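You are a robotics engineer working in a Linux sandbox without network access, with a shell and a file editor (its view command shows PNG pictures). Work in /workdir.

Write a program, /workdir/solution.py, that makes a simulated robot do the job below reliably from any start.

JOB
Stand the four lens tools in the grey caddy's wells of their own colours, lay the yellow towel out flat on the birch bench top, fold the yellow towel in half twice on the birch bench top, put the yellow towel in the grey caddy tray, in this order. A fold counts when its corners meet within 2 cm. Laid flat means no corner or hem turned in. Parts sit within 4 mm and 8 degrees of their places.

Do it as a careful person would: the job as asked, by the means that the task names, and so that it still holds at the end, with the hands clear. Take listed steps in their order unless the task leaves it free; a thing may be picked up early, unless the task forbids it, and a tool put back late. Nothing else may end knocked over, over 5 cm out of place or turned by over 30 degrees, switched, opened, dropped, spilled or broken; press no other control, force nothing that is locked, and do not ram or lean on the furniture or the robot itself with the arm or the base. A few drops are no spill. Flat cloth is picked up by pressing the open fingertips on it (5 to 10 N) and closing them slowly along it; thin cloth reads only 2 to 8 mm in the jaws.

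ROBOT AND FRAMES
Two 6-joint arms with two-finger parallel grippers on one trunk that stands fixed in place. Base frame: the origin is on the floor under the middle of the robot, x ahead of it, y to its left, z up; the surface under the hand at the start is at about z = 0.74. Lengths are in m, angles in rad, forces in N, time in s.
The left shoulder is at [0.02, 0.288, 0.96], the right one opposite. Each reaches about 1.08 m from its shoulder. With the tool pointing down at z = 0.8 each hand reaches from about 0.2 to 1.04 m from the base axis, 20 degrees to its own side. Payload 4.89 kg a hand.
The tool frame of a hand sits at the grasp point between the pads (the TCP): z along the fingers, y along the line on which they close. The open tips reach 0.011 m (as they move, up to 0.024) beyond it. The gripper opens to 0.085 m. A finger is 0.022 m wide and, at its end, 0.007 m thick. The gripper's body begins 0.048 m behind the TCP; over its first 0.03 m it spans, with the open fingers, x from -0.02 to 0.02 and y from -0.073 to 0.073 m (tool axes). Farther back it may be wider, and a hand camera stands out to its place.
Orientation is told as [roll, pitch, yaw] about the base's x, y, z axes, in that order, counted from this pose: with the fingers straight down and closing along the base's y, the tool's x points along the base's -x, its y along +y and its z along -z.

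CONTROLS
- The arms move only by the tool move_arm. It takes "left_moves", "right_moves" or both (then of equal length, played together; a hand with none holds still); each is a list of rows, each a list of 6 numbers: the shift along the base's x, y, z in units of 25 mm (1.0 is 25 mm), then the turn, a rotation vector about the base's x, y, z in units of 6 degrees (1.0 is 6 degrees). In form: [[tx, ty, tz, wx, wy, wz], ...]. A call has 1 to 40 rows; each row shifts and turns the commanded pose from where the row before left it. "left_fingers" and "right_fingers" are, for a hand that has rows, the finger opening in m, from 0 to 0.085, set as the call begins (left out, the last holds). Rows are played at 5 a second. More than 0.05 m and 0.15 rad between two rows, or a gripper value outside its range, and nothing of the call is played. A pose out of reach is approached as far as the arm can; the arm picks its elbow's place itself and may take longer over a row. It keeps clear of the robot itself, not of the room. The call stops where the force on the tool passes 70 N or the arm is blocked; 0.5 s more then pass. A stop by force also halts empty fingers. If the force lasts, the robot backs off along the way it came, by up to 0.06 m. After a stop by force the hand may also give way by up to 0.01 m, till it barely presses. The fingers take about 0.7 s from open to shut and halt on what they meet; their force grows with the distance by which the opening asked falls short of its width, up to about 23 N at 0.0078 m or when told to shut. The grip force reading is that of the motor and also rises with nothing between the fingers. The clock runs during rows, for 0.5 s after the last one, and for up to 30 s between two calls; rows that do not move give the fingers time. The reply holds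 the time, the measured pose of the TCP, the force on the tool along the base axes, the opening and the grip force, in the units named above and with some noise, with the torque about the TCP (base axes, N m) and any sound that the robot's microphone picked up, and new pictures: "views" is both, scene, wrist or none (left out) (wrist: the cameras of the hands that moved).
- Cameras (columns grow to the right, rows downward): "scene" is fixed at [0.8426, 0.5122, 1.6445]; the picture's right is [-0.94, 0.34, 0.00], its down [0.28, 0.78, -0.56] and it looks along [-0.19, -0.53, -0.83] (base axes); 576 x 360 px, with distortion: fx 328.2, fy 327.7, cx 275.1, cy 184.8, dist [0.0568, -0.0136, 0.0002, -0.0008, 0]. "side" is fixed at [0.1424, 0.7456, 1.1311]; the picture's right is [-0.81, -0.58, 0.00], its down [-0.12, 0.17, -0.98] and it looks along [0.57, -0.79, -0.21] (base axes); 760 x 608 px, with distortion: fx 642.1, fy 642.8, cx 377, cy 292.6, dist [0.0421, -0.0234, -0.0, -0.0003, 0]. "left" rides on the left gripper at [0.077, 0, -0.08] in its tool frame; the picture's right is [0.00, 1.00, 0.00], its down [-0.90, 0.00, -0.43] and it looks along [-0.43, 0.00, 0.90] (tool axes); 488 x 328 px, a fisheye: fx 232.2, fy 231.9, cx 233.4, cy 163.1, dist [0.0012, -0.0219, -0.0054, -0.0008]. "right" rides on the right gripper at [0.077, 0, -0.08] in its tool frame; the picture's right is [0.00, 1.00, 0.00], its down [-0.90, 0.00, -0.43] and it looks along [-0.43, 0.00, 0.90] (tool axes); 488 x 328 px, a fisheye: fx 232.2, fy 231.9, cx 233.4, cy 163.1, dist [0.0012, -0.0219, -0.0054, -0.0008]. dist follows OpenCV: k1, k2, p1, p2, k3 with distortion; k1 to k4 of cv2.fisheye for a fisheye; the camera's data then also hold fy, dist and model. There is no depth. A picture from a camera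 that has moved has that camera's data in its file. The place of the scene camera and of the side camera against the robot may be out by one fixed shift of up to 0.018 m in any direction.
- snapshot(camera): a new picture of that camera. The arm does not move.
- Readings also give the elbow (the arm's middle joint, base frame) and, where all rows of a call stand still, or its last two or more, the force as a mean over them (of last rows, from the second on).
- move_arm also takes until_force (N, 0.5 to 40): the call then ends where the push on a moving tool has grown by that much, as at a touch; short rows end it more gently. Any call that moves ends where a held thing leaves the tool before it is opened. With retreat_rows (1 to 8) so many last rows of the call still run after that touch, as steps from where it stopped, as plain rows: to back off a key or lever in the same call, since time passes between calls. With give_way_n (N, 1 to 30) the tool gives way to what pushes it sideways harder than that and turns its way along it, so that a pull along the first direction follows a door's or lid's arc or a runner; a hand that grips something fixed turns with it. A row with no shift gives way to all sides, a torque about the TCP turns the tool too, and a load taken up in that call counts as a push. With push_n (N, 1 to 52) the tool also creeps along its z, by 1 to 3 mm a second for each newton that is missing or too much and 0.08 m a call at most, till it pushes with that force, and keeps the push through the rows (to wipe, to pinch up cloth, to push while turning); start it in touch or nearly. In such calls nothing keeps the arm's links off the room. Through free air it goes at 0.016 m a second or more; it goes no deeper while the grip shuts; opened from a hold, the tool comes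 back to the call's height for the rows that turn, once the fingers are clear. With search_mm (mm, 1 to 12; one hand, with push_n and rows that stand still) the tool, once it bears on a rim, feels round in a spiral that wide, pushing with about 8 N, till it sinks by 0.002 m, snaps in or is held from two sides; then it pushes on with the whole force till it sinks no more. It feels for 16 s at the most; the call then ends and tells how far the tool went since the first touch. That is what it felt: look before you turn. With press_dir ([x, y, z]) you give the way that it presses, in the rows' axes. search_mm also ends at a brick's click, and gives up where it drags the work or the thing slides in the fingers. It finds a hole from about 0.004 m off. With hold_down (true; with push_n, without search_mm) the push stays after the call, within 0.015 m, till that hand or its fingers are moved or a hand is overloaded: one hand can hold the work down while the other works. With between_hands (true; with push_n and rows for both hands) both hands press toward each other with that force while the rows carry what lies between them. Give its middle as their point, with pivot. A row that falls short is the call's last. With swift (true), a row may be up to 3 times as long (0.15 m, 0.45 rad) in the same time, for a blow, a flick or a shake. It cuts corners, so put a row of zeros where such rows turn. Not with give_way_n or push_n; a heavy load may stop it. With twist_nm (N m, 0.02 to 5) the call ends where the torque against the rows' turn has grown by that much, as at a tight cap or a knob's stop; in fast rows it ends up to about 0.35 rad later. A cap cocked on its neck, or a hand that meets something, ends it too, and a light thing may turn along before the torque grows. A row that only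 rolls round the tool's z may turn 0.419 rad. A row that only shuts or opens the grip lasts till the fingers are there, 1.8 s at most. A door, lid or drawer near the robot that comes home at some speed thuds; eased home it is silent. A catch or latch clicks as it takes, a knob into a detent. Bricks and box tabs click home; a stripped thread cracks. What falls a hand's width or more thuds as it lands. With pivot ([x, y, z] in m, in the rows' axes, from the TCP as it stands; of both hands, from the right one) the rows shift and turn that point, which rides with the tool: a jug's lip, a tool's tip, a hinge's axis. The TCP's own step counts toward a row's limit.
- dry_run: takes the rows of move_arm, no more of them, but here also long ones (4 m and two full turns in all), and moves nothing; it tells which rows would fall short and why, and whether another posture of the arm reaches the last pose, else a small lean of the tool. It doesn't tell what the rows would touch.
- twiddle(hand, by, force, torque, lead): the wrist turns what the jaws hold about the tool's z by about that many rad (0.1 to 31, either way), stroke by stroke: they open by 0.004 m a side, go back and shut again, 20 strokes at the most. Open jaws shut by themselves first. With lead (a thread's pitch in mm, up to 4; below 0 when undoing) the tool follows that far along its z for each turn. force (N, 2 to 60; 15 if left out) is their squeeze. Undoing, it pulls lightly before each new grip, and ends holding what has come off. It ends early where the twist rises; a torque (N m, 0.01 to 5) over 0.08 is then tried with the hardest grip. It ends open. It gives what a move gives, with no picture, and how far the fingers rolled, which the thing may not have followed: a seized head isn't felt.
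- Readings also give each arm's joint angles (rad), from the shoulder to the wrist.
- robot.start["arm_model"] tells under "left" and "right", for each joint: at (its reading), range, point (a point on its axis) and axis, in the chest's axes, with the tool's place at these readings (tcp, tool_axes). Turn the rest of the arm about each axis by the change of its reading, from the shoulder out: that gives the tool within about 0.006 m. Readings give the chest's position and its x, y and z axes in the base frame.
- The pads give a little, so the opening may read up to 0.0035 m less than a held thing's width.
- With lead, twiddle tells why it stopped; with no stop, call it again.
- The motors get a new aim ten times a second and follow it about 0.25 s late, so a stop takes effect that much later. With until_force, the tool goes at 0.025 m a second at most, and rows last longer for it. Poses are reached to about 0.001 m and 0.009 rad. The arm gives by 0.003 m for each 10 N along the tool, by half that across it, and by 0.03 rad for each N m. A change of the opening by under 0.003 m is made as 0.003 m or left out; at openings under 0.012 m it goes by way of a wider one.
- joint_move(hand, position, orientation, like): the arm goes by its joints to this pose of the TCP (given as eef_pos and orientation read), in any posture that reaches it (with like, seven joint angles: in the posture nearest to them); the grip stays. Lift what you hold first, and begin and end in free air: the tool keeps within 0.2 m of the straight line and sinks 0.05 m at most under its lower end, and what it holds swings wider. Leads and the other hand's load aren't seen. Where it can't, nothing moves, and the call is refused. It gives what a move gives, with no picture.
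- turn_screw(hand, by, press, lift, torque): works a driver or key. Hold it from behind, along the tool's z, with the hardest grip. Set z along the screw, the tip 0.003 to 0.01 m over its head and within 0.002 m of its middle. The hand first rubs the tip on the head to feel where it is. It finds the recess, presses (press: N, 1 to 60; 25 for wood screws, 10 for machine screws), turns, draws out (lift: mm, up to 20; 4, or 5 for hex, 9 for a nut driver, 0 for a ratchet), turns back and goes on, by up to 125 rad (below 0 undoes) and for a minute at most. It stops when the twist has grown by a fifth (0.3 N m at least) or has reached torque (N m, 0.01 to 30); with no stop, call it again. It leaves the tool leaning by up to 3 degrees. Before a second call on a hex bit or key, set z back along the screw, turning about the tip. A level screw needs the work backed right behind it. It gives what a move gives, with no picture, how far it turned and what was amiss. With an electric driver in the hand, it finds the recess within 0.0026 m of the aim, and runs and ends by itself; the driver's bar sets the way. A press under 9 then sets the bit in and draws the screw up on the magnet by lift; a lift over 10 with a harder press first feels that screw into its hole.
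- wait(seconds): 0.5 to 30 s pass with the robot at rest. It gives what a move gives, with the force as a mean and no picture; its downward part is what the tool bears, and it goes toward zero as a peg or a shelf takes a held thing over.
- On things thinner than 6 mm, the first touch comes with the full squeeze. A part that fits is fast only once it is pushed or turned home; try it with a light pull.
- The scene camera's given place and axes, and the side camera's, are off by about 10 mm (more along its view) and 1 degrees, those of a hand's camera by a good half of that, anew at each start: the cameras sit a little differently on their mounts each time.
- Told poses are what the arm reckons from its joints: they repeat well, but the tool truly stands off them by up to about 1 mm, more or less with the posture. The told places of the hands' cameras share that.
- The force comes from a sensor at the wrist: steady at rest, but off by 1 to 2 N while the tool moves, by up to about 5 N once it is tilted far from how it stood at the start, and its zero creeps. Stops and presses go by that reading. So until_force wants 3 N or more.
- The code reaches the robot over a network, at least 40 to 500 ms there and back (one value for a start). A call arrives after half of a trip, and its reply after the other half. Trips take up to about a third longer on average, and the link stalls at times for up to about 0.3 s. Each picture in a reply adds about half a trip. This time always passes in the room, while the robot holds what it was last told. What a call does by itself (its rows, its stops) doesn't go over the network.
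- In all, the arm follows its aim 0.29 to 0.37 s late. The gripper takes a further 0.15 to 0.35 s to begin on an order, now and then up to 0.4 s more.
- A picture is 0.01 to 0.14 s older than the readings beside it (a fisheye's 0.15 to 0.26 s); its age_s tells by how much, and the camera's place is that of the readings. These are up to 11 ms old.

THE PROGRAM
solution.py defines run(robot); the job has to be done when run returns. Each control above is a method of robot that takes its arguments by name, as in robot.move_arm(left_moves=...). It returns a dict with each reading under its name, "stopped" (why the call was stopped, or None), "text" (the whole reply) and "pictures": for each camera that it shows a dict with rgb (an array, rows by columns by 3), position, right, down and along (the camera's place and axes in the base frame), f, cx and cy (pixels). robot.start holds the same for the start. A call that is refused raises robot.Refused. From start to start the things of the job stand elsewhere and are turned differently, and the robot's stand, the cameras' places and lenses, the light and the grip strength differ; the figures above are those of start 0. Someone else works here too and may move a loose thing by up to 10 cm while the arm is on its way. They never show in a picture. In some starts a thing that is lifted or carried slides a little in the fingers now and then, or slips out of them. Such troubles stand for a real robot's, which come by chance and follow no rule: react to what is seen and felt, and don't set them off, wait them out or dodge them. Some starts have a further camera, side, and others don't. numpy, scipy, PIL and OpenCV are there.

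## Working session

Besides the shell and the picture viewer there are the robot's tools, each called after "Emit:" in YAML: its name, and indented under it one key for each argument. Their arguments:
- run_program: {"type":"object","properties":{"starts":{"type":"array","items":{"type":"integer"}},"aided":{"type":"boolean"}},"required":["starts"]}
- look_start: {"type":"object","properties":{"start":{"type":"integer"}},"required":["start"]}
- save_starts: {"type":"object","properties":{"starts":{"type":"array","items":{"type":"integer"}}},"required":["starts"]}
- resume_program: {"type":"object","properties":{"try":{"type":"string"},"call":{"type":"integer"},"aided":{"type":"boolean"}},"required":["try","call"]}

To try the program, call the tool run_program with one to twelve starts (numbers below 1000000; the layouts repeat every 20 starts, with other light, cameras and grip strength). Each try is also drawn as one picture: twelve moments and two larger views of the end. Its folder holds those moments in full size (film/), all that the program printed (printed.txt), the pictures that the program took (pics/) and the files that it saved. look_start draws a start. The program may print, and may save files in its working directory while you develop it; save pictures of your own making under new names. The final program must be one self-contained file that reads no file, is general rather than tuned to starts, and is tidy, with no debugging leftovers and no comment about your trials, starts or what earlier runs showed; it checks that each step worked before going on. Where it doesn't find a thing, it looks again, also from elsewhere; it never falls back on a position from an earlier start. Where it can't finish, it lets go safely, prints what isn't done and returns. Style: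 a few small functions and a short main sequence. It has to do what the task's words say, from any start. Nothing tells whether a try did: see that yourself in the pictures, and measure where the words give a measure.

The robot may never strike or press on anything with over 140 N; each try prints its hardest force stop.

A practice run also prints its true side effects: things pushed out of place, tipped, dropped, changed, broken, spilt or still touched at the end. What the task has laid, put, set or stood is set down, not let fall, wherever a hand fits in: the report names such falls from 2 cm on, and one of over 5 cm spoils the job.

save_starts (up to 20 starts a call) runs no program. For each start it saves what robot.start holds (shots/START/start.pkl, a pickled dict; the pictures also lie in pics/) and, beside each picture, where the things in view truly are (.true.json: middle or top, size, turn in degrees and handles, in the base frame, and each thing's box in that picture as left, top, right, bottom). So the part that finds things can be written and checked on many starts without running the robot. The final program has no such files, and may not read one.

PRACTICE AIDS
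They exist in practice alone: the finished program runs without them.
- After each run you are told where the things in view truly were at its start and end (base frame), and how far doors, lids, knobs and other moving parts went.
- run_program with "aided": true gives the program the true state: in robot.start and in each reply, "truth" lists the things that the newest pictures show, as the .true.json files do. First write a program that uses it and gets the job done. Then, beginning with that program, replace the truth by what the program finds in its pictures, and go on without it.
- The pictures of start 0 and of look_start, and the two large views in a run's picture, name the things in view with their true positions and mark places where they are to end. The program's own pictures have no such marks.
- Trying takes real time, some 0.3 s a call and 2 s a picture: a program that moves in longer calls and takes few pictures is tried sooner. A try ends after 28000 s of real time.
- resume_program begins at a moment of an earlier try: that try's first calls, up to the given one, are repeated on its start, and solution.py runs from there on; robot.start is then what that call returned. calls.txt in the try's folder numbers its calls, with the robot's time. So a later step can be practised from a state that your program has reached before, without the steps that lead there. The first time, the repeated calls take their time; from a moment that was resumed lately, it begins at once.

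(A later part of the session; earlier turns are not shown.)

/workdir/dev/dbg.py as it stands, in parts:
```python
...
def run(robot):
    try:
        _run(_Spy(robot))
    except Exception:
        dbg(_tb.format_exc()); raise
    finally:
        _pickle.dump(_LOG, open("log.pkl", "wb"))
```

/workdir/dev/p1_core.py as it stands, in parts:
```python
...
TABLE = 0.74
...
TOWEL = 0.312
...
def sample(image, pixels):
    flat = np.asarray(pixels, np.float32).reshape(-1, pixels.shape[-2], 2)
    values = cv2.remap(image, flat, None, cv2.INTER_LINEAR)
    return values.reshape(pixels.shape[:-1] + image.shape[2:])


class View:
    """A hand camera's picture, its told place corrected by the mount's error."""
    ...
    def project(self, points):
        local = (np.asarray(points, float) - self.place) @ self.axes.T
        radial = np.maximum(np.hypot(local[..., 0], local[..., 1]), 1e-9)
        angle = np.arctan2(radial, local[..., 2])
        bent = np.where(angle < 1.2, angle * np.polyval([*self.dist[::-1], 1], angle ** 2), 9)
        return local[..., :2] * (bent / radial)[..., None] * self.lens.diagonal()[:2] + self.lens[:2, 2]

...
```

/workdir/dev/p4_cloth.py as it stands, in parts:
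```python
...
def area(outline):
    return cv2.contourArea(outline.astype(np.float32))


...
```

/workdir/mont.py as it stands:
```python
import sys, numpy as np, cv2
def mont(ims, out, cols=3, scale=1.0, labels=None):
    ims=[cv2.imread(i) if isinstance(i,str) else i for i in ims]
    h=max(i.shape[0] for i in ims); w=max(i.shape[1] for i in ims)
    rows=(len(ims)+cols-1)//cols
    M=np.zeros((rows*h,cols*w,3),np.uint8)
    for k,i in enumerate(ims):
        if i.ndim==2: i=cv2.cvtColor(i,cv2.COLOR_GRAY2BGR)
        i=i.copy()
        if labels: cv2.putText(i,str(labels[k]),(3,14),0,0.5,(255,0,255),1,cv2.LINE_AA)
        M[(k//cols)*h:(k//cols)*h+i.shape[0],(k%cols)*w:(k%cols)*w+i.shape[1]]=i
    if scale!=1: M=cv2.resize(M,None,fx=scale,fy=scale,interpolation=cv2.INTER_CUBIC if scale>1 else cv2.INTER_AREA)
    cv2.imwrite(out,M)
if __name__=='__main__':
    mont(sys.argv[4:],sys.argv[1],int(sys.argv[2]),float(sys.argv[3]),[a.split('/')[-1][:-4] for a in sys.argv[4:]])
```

Emit:
run_program:
  starts: [20,21,22,23,24,25,26,27,28,29,30,31]
  aided: true

```text
start 20: the program ran to its end; ended at 443 s after 192 calls; force stops 0; side effects: none; picture: runs/008_start20/film.png
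truly, at the start (base frame, m): blue spray bottle middle [0.579, -0.445, 0.787], turned 146.0 degrees; red blower middle [0.56, -0.194, 0.796], turned 10.0 degrees; green swab tube middle [0.591, -0.333, 0.78], turned -180.0 degrees; orange brush middle [0.577, -0.288, 0.781], turned -118.0 degrees; yellow towel middle [0.748, 0.044, 0.758], its own corners [[0.78, 0.047, 0.741], [0.851, 0.005, 0.751], [0.65, 0.012, 0.741], [0.66, 0.116, 0.747]], 25% lying open; birch bench top top [0.852, 0.2, 0.74], turned -90.0 degrees; grey caddy tray top [0.795, -0.3, 0.744], turned -90.0 degrees; grey caddy middle [0.767, -0.3, 0.753], turned -90.0 degrees; teal t-shirt middle [0.742, 0.413, 0.784], its own corners (two of the hem, then the upper outer ends) [[0.648, 0.405, 0.743], [0.752, 0.431, 0.742], [0.661, 0.284, 0.752], [0.673, 0.472, 0.741]], the middle of its top edge [0.852, 0.381, 0.745], 12% lying open
truly, at the end (base frame, m): blue spray bottle middle [0.654, -0.216, 0.791], turned 146.0 degrees; red blower middle [0.654, -0.276, 0.8], turned 55.0 degrees; green swab tube middle [0.655, -0.336, 0.784], turned 136.0 degrees; orange brush middle [0.655, -0.388, 0.785], turned -118.0 degrees; yellow towel middle [0.706, 0.028, 0.742], its own corners [[0.561, 0.194, 0.749], [0.843, 0.163, 0.741], [0.85, -0.138, 0.747], [0.545, -0.105, 0.753]], 98% lying open; birch bench top top [0.852, 0.2, 0.74], turned -90.0 degrees; grey caddy tray top [0.795, -0.3, 0.744], turned -90.0 degrees; teal t-shirt middle [0.742, 0.413, 0.784], its own corners (two of the hem, then the upper outer ends) [[0.648, 0.405, 0.743], [0.752, 0.431, 0.742], [0.661, 0.284, 0.752], [0.673, 0.472, 0.741]], the middle of its top edge [0.852, 0.381, 0.745], 12% lying open; grey caddy middle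 [0.767, -0.3, 0.753], turned -90.0 degrees

start 21: the program ran to its end; ended at 407 s after 204 calls; force stops 0; side effects: none; picture: runs/008_start21/film.png
truly, at the start (base frame, m): blue spray bottle middle [0.624, -0.303, 0.787], turned -115.0 degrees; red blower middle [0.62, -0.122, 0.796], turned -154.0 degrees; green swab tube middle [0.623, -0.372, 0.78], turned -126.0 degrees; orange brush middle [0.64, -0.254, 0.781], turned -79.0 degrees; yellow towel middle [0.816, 0.103, 0.758], its own corners [[0.836, 0.12, 0.744], [0.92, 0.11, 0.75], [0.759, 0.018, 0.741], [0.718, 0.115, 0.741]], 26% lying open; birch bench top top [0.902, 0.25, 0.74], turned -90.0 degrees; grey caddy tray top [0.845, -0.25, 0.744], turned -90.0 degrees; grey caddy middle [0.817, -0.25, 0.753], turned -90.0 degrees; teal t-shirt middle [0.792, 0.463, 0.784], its own corners (two of the hem, then the upper outer ends) [[0.698, 0.455, 0.743], [0.802, 0.481, 0.742], [0.711, 0.334, 0.752], [0.723, 0.522, 0.741]], the middle of its top edge [0.902, 0.431, 0.745], 12% lying open
truly, at the end (base frame, m): blue spray bottle middle [0.705, -0.166, 0.791], turned -114.0 degrees; red blower middle [0.705, -0.226, 0.8], turned 160.0 degrees; green swab tube middle [0.705, -0.287, 0.784], turned -126.0 degrees; orange brush middle [0.706, -0.338, 0.785], turned -79.0 degrees; yellow towel middle [0.736, 0.107, 0.742], its own corners [[0.877, 0.274, 0.744], [0.895, -0.033, 0.741], [0.628, -0.062, 0.76], [0.622, 0.228, 0.743]], 88% lying open; birch bench top top [0.902, 0.25, 0.74], turned -90.0 degrees; grey caddy tray top [0.845, -0.25, 0.744], turned -90.0 degrees; teal t-shirt middle [0.792, 0.463, 0.784], its own corners (two of the hem, then the upper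 outer ends) [[0.698, 0.455, 0.743], [0.802, 0.481, 0.742], [0.711, 0.334, 0.752], [0.723, 0.522, 0.741]], the middle of its top edge [0.902, 0.431, 0.745], 12% lying open; grey caddy middle [0.817, -0.25, 0.753], turned -90.0 degrees

start 22: the program crashed; ended at 189 s after 104 calls; force stops 0; side effects: none; picture: runs/008_start22/film.png
truly, at the start (base frame, m): blue spray bottle middle [0.581, -0.375, 0.787], turned 29.0 degrees; red blower middle [0.516, -0.244, 0.796], turned 41.0 degrees; green swab tube middle [0.515, -0.105, 0.78], turned -79.0 degrees; orange brush middle [0.496, -0.152, 0.781], turned -84.0 degrees; yellow towel middle [0.654, 0.147, 0.758], its own corners [[0.68, 0.182, 0.741], [0.768, 0.156, 0.756], [0.586, 0.022, 0.741], [0.56, 0.18, 0.741]], 28% lying open; birch bench top top [0.802, 0.3, 0.74], turned -90.0 degrees; grey caddy tray top [0.745, -0.2, 0.744], turned -90.0 degrees; grey caddy middle [0.717, -0.2, 0.753], turned -90.0 degrees; teal t-shirt middle [0.692, 0.513, 0.784], its own corners (two of the hem, then the upper outer ends) [[0.598, 0.505, 0.743], [0.702, 0.531, 0.742], [0.611, 0.384, 0.752], [0.623, 0.572, 0.741]], the middle of its top edge [0.802, 0.481, 0.745], 12% lying open
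truly, at the end (base frame, m): blue spray bottle middle [0.568, -0.165, 0.756], turned -37.0 degrees; red blower middle [0.605, -0.175, 0.796], turned -4.0 degrees; green swab tube middle [0.665, -0.055, 0.784], turned -152.0 degrees; orange brush middle [0.64, -0.101, 0.785], turned -115.0 degrees; yellow towel middle [0.654, 0.147, 0.758], its own corners [[0.68, 0.182, 0.741], [0.768, 0.156, 0.756], [0.586, 0.022, 0.741], [0.56, 0.18, 0.741]], 28% lying open; birch bench top top [0.802, 0.3, 0.74], turned -90.0 degrees; grey caddy tray top [0.807, -0.09, 0.744], turned -118.0 degrees; grey caddy middle [0.781, -0.076, 0.753], turned -118.0 degrees
Traceback (most recent call last):
  File "solution.py", line 866, in run
    _run(_Spy(robot))
    ~~~~^^^^^^^^^^^^^
  File "solution.py", line 823, in run
    spot = work_spot(rig, caddy)
  File "solution.py", line 508, in work_spot
    raise GiveUp("no room on the bench to spread the towel")
<run_path>.GiveUp: no room on the bench to spread the towel

start 23: the program ran to its end; ended at 399 s after 235 calls; force stops 0; side effects: none; picture: runs/008_start23/film.png
truly, at the start (base frame, m): blue spray bottle middle [0.567, -0.195, 0.787], turned -32.0 degrees; red blower middle [0.585, -0.023, 0.796], turned 179.0 degrees; green swab tube middle [0.59, -0.264, 0.78], turned 180.0 degrees; orange brush middle [0.575, -0.099, 0.781], turned -94.0 degrees; yellow towel middle [0.667, 0.254, 0.759], its own corners [[0.696, 0.252, 0.741], [0.749, 0.202, 0.744], [0.563, 0.22, 0.741], [0.621, 0.34, 0.741]], 24% lying open; birch bench top top [0.853, 0.35, 0.74], turned -90.0 degrees; grey caddy tray top [0.795, -0.15, 0.744], turned -90.0 degrees; grey caddy middle [0.767, -0.15, 0.753],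 turned -90.0 degrees; teal t-shirt middle [0.742, 0.563, 0.784], its own corners (two of the hem, then the upper outer ends) [[0.648, 0.555, 0.743], [0.752, 0.581, 0.742], [0.661, 0.434, 0.752], [0.673, 0.622, 0.741]], the middle of its top edge [0.852, 0.531, 0.745], 12% lying open
truly, at the end (base frame, m): blue spray bottle middle [0.654, -0.065, 0.791], turned -33.0 degrees; red blower middle [0.655, -0.125, 0.8], turned 135.0 degrees; green swab tube middle [0.655, -0.186, 0.784], turned 150.0 degrees; orange brush middle [0.653, -0.238, 0.785], turned -93.0 degrees; yellow towel middle [0.667, 0.254, 0.759], its own corners [[0.696, 0.252, 0.741], [0.749, 0.201, 0.744], [0.563, 0.22, 0.741], [0.621, 0.34, 0.741]], 24% lying open; birch bench top top [0.853, 0.35, 0.74], turned -90.0 degrees; grey caddy tray top [0.795, -0.15, 0.744], turned -90.0 degrees; teal t-shirt middle [0.742, 0.563, 0.784], its own corners (two of the hem, then the upper outer ends) [[0.648, 0.555, 0.743], [0.752, 0.581, 0.742], [0.661, 0.434, 0.752], [0.673, 0.622, 0.741]], the middle of its top edge [0.852, 0.531, 0.745], 12% lying open; grey caddy middle [0.767, -0.15, 0.753], turned -90.0 degrees

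start 24: the program ran to its end; ended at 500 s after 210 calls; force stops 0; side effects: none; picture: runs/008_start24/film.png
truly, at the start (base frame, m): blue spray bottle middle [0.556, -0.333, 0.787], turned -176.0 degrees; red blower middle [0.569, -0.17, 0.796], turned -176.0 degrees; green swab tube middle [0.551, -0.411, 0.78], turned -61.0 degrees; orange brush middle [0.593, -0.272, 0.781], turned -114.0 degrees; yellow towel middle [0.723, 0.033, 0.758], its own corners [[0.747, 0.05, 0.741], [0.834, 0.034, 0.756], [0.656, -0.053, 0.741], [0.617, 0.055, 0.741]], 28% lying open; birch bench top top [0.852, 0.2, 0.74], turned -90.0 degrees; grey caddy tray top [0.795, -0.3, 0.744], turned -90.0 degrees; teal t-shirt middle [0.742, 0.413, 0.784], its own corners (two of the hem, then the upper outer ends) [[0.648, 0.405, 0.743], [0.752, 0.431, 0.742], [0.661, 0.284, 0.752], [0.673, 0.472, 0.741]], the middle of its top edge [0.852, 0.381, 0.745], 12% lying open; grey caddy middle [0.767, -0.3, 0.753], turned -90.0 degrees
truly, at the end (base frame, m): blue spray bottle middle [0.654, -0.216, 0.791], turned -176.0 degrees; red blower middle [0.654, -0.276, 0.8], turned 139.0 degrees; green swab tube middle [0.654, -0.336, 0.784], turned -106.0 degrees; orange brush middle [0.655, -0.388, 0.785], turned -114.0 degrees; yellow towel middle [0.652, 0.044, 0.743], its own corners [[0.552, 0.194, 0.758], [0.751, 0.184, 0.741], [0.781, -0.098, 0.743], [0.601, -0.108, 0.745]], 80% lying open; birch bench top top [0.852, 0.2, 0.74], turned -90.0 degrees; grey caddy tray top [0.795, -0.3, 0.744], turned -90.0 degrees; grey caddy middle [0.767, -0.3, 0.753], turned -90.0 degrees; teal t-shirt middle [0.742, 0.413, 0.784], its own corners (two of the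 hem, then the upper outer ends) [[0.648, 0.405, 0.743], [0.752, 0.431, 0.742], [0.661, 0.284, 0.752], [0.673, 0.472, 0.741]], the middle of its top edge [0.852, 0.381, 0.745], 12% lying open

start 25: the program ran to its end; ended at 472 s after 212 calls; force stops 1, the hardest at 70 N; side effects: none; picture: runs/008_start25/film.png
truly, at the start (base frame, m): blue spray bottle middle [0.499, -0.359, 0.787], turned -147.0 degrees; red blower middle [0.517, -0.24, 0.796], turned -113.0 degrees; green swab tube middle [0.529, -0.421, 0.78], turned -19.0 degrees; orange brush middle [0.545, -0.307, 0.781], turned -71.0 degrees; yellow towel middle [0.67, 0.032, 0.76], its own corners [[0.704, 0.076, 0.741], [0.78, 0.033, 0.76], [0.614, -0.056, 0.741], [0.579, 0.068, 0.741]], 28% lying open; birch bench top top [0.802, 0.15, 0.74], turned -90.0 degrees; grey caddy tray top [0.745, -0.35, 0.744], turned -90.0 degrees; teal t-shirt middle [0.692, 0.363, 0.784], its own corners (two of the hem, then the upper outer ends) [[0.598, 0.355, 0.743], [0.702, 0.381, 0.742], [0.611, 0.234, 0.752], [0.623, 0.422, 0.741]], the middle of its top edge [0.802, 0.331, 0.745], 12% lying open; grey caddy middle [0.717, -0.35, 0.753], turned -90.0 degrees
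truly, at the end (base frame, m): blue spray bottle middle [0.604, -0.265, 0.791], turned -146.0 degrees; red blower middle [0.604, -0.325, 0.8], turned -164.0 degrees; green swab tube middle [0.604, -0.386, 0.784], turned -48.0 degrees; orange brush middle [0.603, -0.437, 0.785], turned -70.0 degrees; yellow towel middle [0.566, 0.011, 0.745], its own corners [[0.711, 0.003, 0.753], [0.498, -0.17, 0.741], [0.68, 0.024, 0.741], [0.505, 0.156, 0.764]], 49% lying open; birch bench top top [0.802, 0.15, 0.74], turned -90.0 degrees; grey caddy tray top [0.745, -0.35, 0.744], turned -90.0 degrees; teal t-shirt middle [0.692, 0.363, 0.784], its own corners (two of the hem, then the upper outer ends) [[0.598, 0.355, 0.743], [0.702, 0.381, 0.742], [0.611, 0.234, 0.752], [0.623, 0.422, 0.741]], the middle of its top edge [0.802, 0.331, 0.745], 12% lying open; grey caddy middle [0.717, -0.35, 0.753], turned -90.0 degrees

start 26: the program ran to its end; ended at 466 s after 216 calls; force stops 0; side effects: none; picture: runs/008_start26/film.png
truly, at the start (base frame, m): blue spray bottle middle [0.492, -0.368, 0.787], turned 42.0 degrees; red blower middle [0.525, -0.203, 0.796], turned 33.0 degrees; green swab tube middle [0.49, -0.42, 0.78], turned 91.0 degrees; orange brush middle [0.54, -0.318, 0.781], turned -95.0 degrees; yellow towel middle [0.718, 0.05, 0.76], its own corners [[0.724, 0.072, 0.741], [0.812, 0.045, 0.741], [0.651, -0.032, 0.741], [0.612, 0.084, 0.742]], 27% lying open; birch bench top top [0.802, 0.2, 0.74], turned -90.0 degrees; grey caddy tray top [0.745, -0.3, 0.744], turned -90.0 degrees; grey caddy middle [0.717, -0.3, 0.753], turned -90.0 degrees; teal t-shirt middle [0.692, 0.413, 0.784], its own corners (two of the hem, then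 the upper outer ends) [[0.598, 0.405, 0.743], [0.702, 0.431, 0.742], [0.611, 0.284, 0.752], [0.623, 0.472, 0.741]], the middle of its top edge [0.802, 0.381, 0.745], 12% lying open
truly, at the end (base frame, m): blue spray bottle middle [0.605, -0.216, 0.791], turned 42.0 degrees; red blower middle [0.605, -0.276, 0.8], turned -12.0 degrees; green swab tube middle [0.605, -0.336, 0.784], turned 91.0 degrees; orange brush middle [0.604, -0.389, 0.785], turned -96.0 degrees; yellow towel middle [0.647, 0.042, 0.742], its own corners [[0.542, 0.192, 0.758], [0.8, 0.193, 0.741], [0.792, -0.122, 0.741], [0.518, -0.093, 0.768]], 90% lying open; birch bench top top [0.802, 0.2, 0.74], turned -90.0 degrees; grey caddy tray top [0.745, -0.3, 0.744], turned -90.0 degrees; teal t-shirt middle [0.692, 0.413, 0.784], its own corners (two of the hem, then the upper outer ends) [[0.598, 0.405, 0.743], [0.702, 0.431, 0.742], [0.611, 0.284, 0.752], [0.623, 0.472, 0.741]], the middle of its top edge [0.802, 0.381, 0.745], 12% lying open; grey caddy middle [0.717, -0.3, 0.753], turned -90.0 degrees

start 27: the program ran to its end; ended at 429 s after 219 calls; force stops 0; side effects: none; picture: runs/008_start27/film.png
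truly, at the start (base frame, m): blue spray bottle middle [0.64, -0.453, 0.787], turned -164.0 degrees; red blower middle [0.596, -0.245, 0.796], turned -165.0 degrees; green swab tube middle [0.58, -0.427, 0.78], turned 161.0 degrees; orange brush middle [0.636, -0.331, 0.781], turned -130.0 degrees; yellow towel middle [0.738, 0.058, 0.758], its own corners [[0.756, 0.068, 0.741], [0.841, 0.018, 0.758], [0.65, -0.002, 0.741], [0.621, 0.106, 0.741]], 28% lying open; birch bench top top [0.902, 0.15, 0.74], turned -90.0 degrees; grey caddy tray top [0.845, -0.35, 0.744], turned -90.0 degrees; grey caddy middle [0.817, -0.35, 0.753], turned -90.0 degrees; teal t-shirt middle [0.792, 0.363, 0.784], its own corners (two of the hem, then the upper outer ends) [[0.698, 0.355, 0.743], [0.802, 0.381, 0.742], [0.711, 0.234, 0.752], [0.723, 0.422, 0.741]], the middle of its top edge [0.902, 0.331, 0.745], 12% lying open
truly, at the end (base frame, m): blue spray bottle middle [0.705, -0.266, 0.791], turned -164.0 degrees; red blower middle [0.704, -0.326, 0.8], turned 150.0 degrees; green swab tube middle [0.704, -0.387, 0.784], turned -154.0 degrees; orange brush middle [0.705, -0.438, 0.785], turned -130.0 degrees; yellow towel middle [0.75, -0.006, 0.741], its own corners [[0.588, -0.144, 0.751], [0.63, 0.134, 0.749], [0.919, 0.138, 0.741], [0.887, -0.166, 0.754]], 99% lying open; birch bench top top [0.902, 0.15, 0.74], turned -90.0 degrees; grey caddy tray top [0.845, -0.35, 0.744], turned -90.0 degrees; grey caddy middle [0.817, -0.35, 0.753], turned -90.0 degrees; teal t-shirt middle [0.792, 0.363, 0.784], its own corners (two of the hem, then the upper outer ends) [[0.698, 0.355, 0.743], [0.802, 0.381, 0.742], [0.711, 0.234, 0.752], [0.723, 0.422, 0.741]], the middle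 of its top edge [0.902, 0.331, 0.745], 12% lying open

start 28: the program ran to its end; ended at 411 s after 204 calls; force stops 0; side effects: none; picture: runs/008_start28/film.png
truly, at the start (base frame, m): blue spray bottle middle [0.616, -0.183, 0.787], turned 16.0 degrees; red blower middle [0.58, 0.147, 0.796], turned 15.0 degrees; green swab tube middle [0.636, -0.287, 0.78], turned -158.0 degrees; orange brush middle [0.598, -0.082, 0.781], turned -56.0 degrees; yellow towel middle [0.769, 0.212, 0.759], its own corners [[0.795, 0.225, 0.745], [0.88, 0.221, 0.757], [0.708, 0.121, 0.741], [0.648, 0.191, 0.741]], 26% lying open; birch bench top top [0.902, 0.35, 0.74], turned -90.0 degrees; grey caddy tray top [0.845, -0.15, 0.744], turned -90.0 degrees; grey caddy middle [0.817, -0.15, 0.753], turned -90.0 degrees; teal t-shirt middle [0.792, 0.563, 0.784], its own corners (two of the hem, then the upper outer ends) [[0.698, 0.555, 0.743], [0.802, 0.581, 0.742], [0.711, 0.434, 0.752], [0.723, 0.622, 0.741]], the middle of its top edge [0.902, 0.531, 0.745], 12% lying open
truly, at the end (base frame, m): blue spray bottle middle [0.703, -0.067, 0.791], turned 16.0 degrees; red blower middle [0.704, -0.127, 0.8], turned -30.0 degrees; green swab tube middle [0.704, -0.186, 0.784], turned -114.0 degrees; orange brush middle [0.705, -0.239, 0.785], turned -55.0 degrees; yellow towel middle [0.702, 0.182, 0.744], its own corners [[0.64, 0.327, 0.766], [0.836, 0.299, 0.741], [0.78, 0.02, 0.742], [0.607, 0.062, 0.743]], 73% lying open; birch bench top top [0.902, 0.35, 0.74], turned -90.0 degrees; grey caddy tray top [0.845, -0.15, 0.744], turned -90.0 degrees; teal t-shirt middle [0.792, 0.563, 0.784], its own corners (two of the hem, then the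 upper outer ends) [[0.698, 0.555, 0.743], [0.802, 0.581, 0.742], [0.711, 0.434, 0.752], [0.723, 0.622, 0.741]], the middle of its top edge [0.902, 0.531, 0.745], 12% lying open; grey caddy middle [0.817, -0.15, 0.753], turned -90.0 degrees

start 29: the program ran to its end; ended at 523 s after 226 calls; force stops 0; side effects: none; picture: runs/008_start29/film.png
truly, at the start (base frame, m): blue spray bottle middle [0.629, -0.163, 0.787], turned 62.0 degrees; red blower middle [0.636, -0.045, 0.796], turned 4.0 degrees; green swab tube middle [0.669, -0.275, 0.78], turned -94.0 degrees; orange brush middle [0.646, -0.097, 0.781], turned -94.0 degrees; yellow towel middle [0.849, 0.174, 0.756], its own corners [[0.881, 0.179, 0.741], [0.942, 0.126, 0.746], [0.766, 0.16, 0.741], [0.747, 0.224, 0.741]], 28% lying open; birch bench top top [0.952, 0.3, 0.74], turned -90.0 degrees; grey caddy tray top [0.895, -0.2, 0.744], turned -90.0 degrees; teal t-shirt middle [0.842, 0.513, 0.784], its own corners (two of the hem, then the upper outer ends) [[0.748, 0.505, 0.743], [0.852, 0.531, 0.742], [0.761, 0.384, 0.752], [0.773, 0.572, 0.741]], the middle of its top edge [0.952, 0.481, 0.745], 12% lying open
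truly, at the end (base frame, m): blue spray bottle middle [0.754, -0.116, 0.791], turned 62.0 degrees; red blower middle [0.754, -0.177, 0.8], turned 50.0 degrees; green swab tube middle [0.755, -0.236, 0.784], turned -139.0 degrees; orange brush middle [0.754, -0.289, 0.785], turned -94.0 degrees; yellow towel middle [0.849, 0.174, 0.756], its own corners [[0.881, 0.179, 0.741], [0.942, 0.125, 0.745], [0.766, 0.16, 0.741], [0.747, 0.224, 0.741]], 28% lying open; birch bench top top [0.952, 0.3, 0.74], turned -90.0 degrees; grey caddy tray top [0.895, -0.2, 0.744], turned -90.0 degrees; grey caddy middle [0.867, -0.2, 0.753], turned -90.0 degrees; teal t-shirt middle [0.842, 0.513, 0.784], its own corners (two of the hem, then the upper outer ends) [[0.748, 0.505, 0.743], [0.852, 0.531, 0.742], [0.761, 0.384, 0.752], [0.773, 0.572, 0.741]], the middle of its top edge [0.952, 0.481, 0.745], 12% lying open

start 30: the program ran to its end; ended at 492 s after 225 calls; force stops 0; side effects: none; picture: runs/008_start30/film.png
truly, at the start (base frame, m): blue spray bottle middle [0.482, -0.062, 0.787], turned -42.0 degrees; red blower middle [0.511, -0.243, 0.796], turned -138.0 degrees; green swab tube middle [0.58, -0.303, 0.78], turned 119.0 degrees; orange brush middle [0.521, -0.114, 0.781], turned -93.0 degrees; yellow towel middle [0.641, 0.177, 0.757], its own corners [[0.675, 0.184, 0.741], [0.739, 0.126, 0.746], [0.539, 0.121, 0.741], [0.573, 0.253, 0.741]], 29% lying open; birch bench top top [0.803, 0.35, 0.74], turned -90.0 degrees; grey caddy tray top [0.745, -0.15, 0.744], turned -90.0 degrees; grey caddy middle [0.717, -0.15, 0.753], turned -90.0 degrees; teal t-shirt middle [0.692, 0.563, 0.784], its own corners (two of the hem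, then the upper outer ends) [[0.598, 0.555, 0.743], [0.702, 0.581, 0.742], [0.611, 0.434, 0.752], [0.623, 0.622, 0.741]], the middle of its top edge [0.802, 0.531, 0.745], 12% lying open
truly, at the end (base frame, m): blue spray bottle middle [0.605, -0.066, 0.791], turned -42.0 degrees; red blower middle [0.605, -0.126, 0.8], turned 177.0 degrees; green swab tube middle [0.605, -0.186, 0.784], turned 149.0 degrees; orange brush middle [0.604, -0.237, 0.785], turned -138.0 degrees; yellow towel middle [0.631, 0.181, 0.742], its own corners [[0.495, 0.33, 0.751], [0.77, 0.346, 0.743], [0.792, 0.034, 0.741], [0.532, 0.052, 0.756]], 89% lying open; birch bench top top [0.803, 0.35, 0.74], turned -90.0 degrees; grey caddy tray top [0.745, -0.15, 0.744], turned -90.0 degrees; grey caddy middle [0.717, -0.15, 0.753], turned -90.0 degrees; teal t-shirt middle [0.692, 0.563, 0.784], its own corners (two of the hem, then the upper outer ends) [[0.598, 0.555, 0.743], [0.702, 0.581, 0.742], [0.611, 0.434, 0.752], [0.623, 0.622, 0.741]], the middle of its top edge [0.802, 0.531, 0.745], 12% lying open

start 31: the program ran to its end; ended at 466 s after 210 calls; force stops 0; side effects: none; picture: runs/008_start31/film.png
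truly, at the start (base frame, m): blue spray bottle middle [0.567, -0.275, 0.787], turned -147.0 degrees; red blower middle [0.552, -0.123, 0.796], turned -146.0 degrees; green swab tube middle [0.56, -0.367, 0.78], turned 118.0 degrees; orange brush middle [0.576, -0.215, 0.781], turned -69.0 degrees; yellow towel middle [0.66, 0.115, 0.758], its own corners [[0.68, 0.129, 0.741], [0.761, 0.083, 0.744], [0.555, 0.069, 0.741], [0.585, 0.177, 0.742]], 25% lying open; birch bench top top [0.852, 0.25, 0.74], turned -90.0 degrees; grey caddy tray top [0.795, -0.25, 0.744], turned -90.0 degrees; grey caddy middle [0.767, -0.25, 0.753], turned -90.0 degrees; teal t-shirt middle [0.742, 0.463, 0.784], its own corners (two of the hem, then the upper outer ends) [[0.648, 0.455, 0.743], [0.752, 0.481, 0.742], [0.661, 0.334, 0.752], [0.673, 0.522, 0.741]], the middle of its top edge [0.852, 0.431, 0.745], 12% lying open
truly, at the end (base frame, m): blue spray bottle middle [0.655, -0.165, 0.791], turned -147.0 degrees; red blower middle [0.655, -0.225, 0.8], turned 169.0 degrees; green swab tube middle [0.655, -0.285, 0.784], turned 73.0 degrees; orange brush middle [0.654, -0.337, 0.785], turned -69.0 degrees; yellow towel middle [0.701, 0.071, 0.742], its own corners [[0.586, 0.228, 0.748], [0.823, 0.197, 0.741], [0.829, -0.08, 0.741], [0.582, -0.058, 0.745]], 88% lying open; birch bench top top [0.852, 0.25, 0.74], turned -90.0 degrees; grey caddy tray top [0.795, -0.25, 0.744], turned -90.0 degrees; grey caddy middle [0.767, -0.25, 0.753], turned -90.0 degrees; teal t-shirt middle [0.742, 0.463, 0.784], its own corners (two of the hem, then the upper outer ends) [[0.648, 0.455, 0.743], [0.752, 0.481, 0.742], [0.661, 0.334, 0.752], [0.673, 0.522, 0.741]], the middle of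 its top edge [0.852, 0.431, 0.745], 12% lying open
```

```bash
cd /workdir/runs; for r in 008_start*; do echo $r $(grep -c Traceback $r/dbg.txt) $(grep ROUND $r/dbg.txt | awk '{print $3 substr($4,1,1)}') $(grep -c FOLD $r/dbg.txt); done
```

```text
008_start20 0 0.25F 0.64F 0.88F 0.98F 0.99F 0.98F 1.01F 0.98F 0
008_start21 0 0.26F 0.67F 0.98F 0.99F 0.72F 0.71F 0.77F 0.98F 0
008_start22 1 0
008_start23 0 0.23F 0.23F 0.23F 0.23F 0.23F 0.23F 0.23F 0.23F 0
008_start24 0 0.27F 0.72F 0.88F 0.99T 0.90F 1.00F 0.76F 0.80F 0
008_start25 0 0.26F 0.83F 0.84F 0.99F 0.94F 0.88F 0.30F 0.47F 0
008_start26 0 0.27F 0.60F 0.80F 0.78F 0.92F 0.99F 1.00F 1.00T 0
008_start27 0 0.28F 0.89F 0.98T 0.91F 0.89F 1.00F 0.95F 0.91F 0
008_start28 0 0.24F 0.80F 1.01F 0.91F 0.97F 0.88F 0.85F 0.90F 0
008_start29 0 0.28F 0.28F 0.28F 0.28F 0.28F 0.28F 0.28F 0.28F 0
008_start30 0 0.28F 0.70F 0.69F 0.84F 0.98F 0.91F 0.91F 1.01F 0
008_start31 0 0.23F 0.82F 0.81F 0.99F 0.90F 0.90F 0.90F 0.99F 0
```

```bash
cd /workdir/dev; cat > rounds.py <<'E'
import sys,pickle,glob; sys.path.insert(0,'..')
from mont import *
dbg=print; keep=lambda *a,**k:None
exec(''.join(open(f).read() for f in 'p1_core.py p2_rig.py p3_tools.py p4_cloth.py'.split()))
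def topdown(v,c,half=0.26,res=0.002,z=0.003):
    a=np.arange(half,-half,-res); X,Y=np.meshgrid(c[0]+a,c[1]+a,indexing='ij')
    im=sample(np.ascontiguousarray(v.picture['rgb'][...,::-1]),v.project(np.dstack([X,Y,np.full(X.shape,TABLE+z)]))).copy()
    f=lambda p:(int(round((c[1]+half-p[1])/res)),int(round((c[0]+half-p[0])/res)))
    return im,f
def towel(st): return next((t for t in st.get('truth') or [] if t['name']=='yellow towel'),None)
def panels(run,half=0.23,res=0.002):
    L=pickle.load(open(run+'/log.pkl','rb')); out=[]; lab=[]; last=None
    m=[e for e in L if e['tag']=='mounts'][0]
    for e in L:
        if e['tag']=='pic' and 'left' in e['st']['pictures']: last=e
        if e['tag']=='plan':
            v=View(last['st']['pictures']['left'],m['mounts']['left']); o=e['outline']
            im,f=topdown(v,(o.max(0)+o.min(0))/2,half,res)
            t=towel(last['st'])
            if t:
                for k,p in enumerate(t['own_corners']): cv2.circle(im,f(p),3,(0,0,255),1)
            for h,p in e['plans'].items():
                d=(p['rotation']@[0,p['opening']/2,0])[:2]; cv2.line(im,f(p['xy']-d),f(p['xy']+d),(255,0,0) if h=='left' else (0,140,0),2)
            out.append(im); lab.append('%s #%d %.2f/%.2f'%(run.split('start')[-1],last['n'],area(o)/TOWEL**2,t['lies_open'] if t else 0))
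    return out,lab
if __name__=='__main__':
    runs=sorted(glob.glob('../runs/%s_start*'%sys.argv[1]),key=lambda r:int(r.split('start')[-1].split('_')[0]))
    if len(sys.argv)>2: runs=[r for r in runs if r.split('start')[-1] in sys.argv[2].split(',')]
    P=[panels(r) for r in runs]; P=[p for p in P if p[0]]; n=min(8,max(len(p[0]) for p in P)); ims=[];labs=[]
    for o,l in P:
        pad=(-len(o))%n; ims+=o+[np.zeros((9,9,3),np.uint8)]*pad; labs+=l+['']*pad
    mont(ims,'/tmp/a.png',n,float(sys.argv[3]) if len(sys.argv)>3 else 0.85,labs)
E
python3 rounds.py 008 20,21,24,25,26,27,28,30,31 0.9
```

```text
(no output)
```

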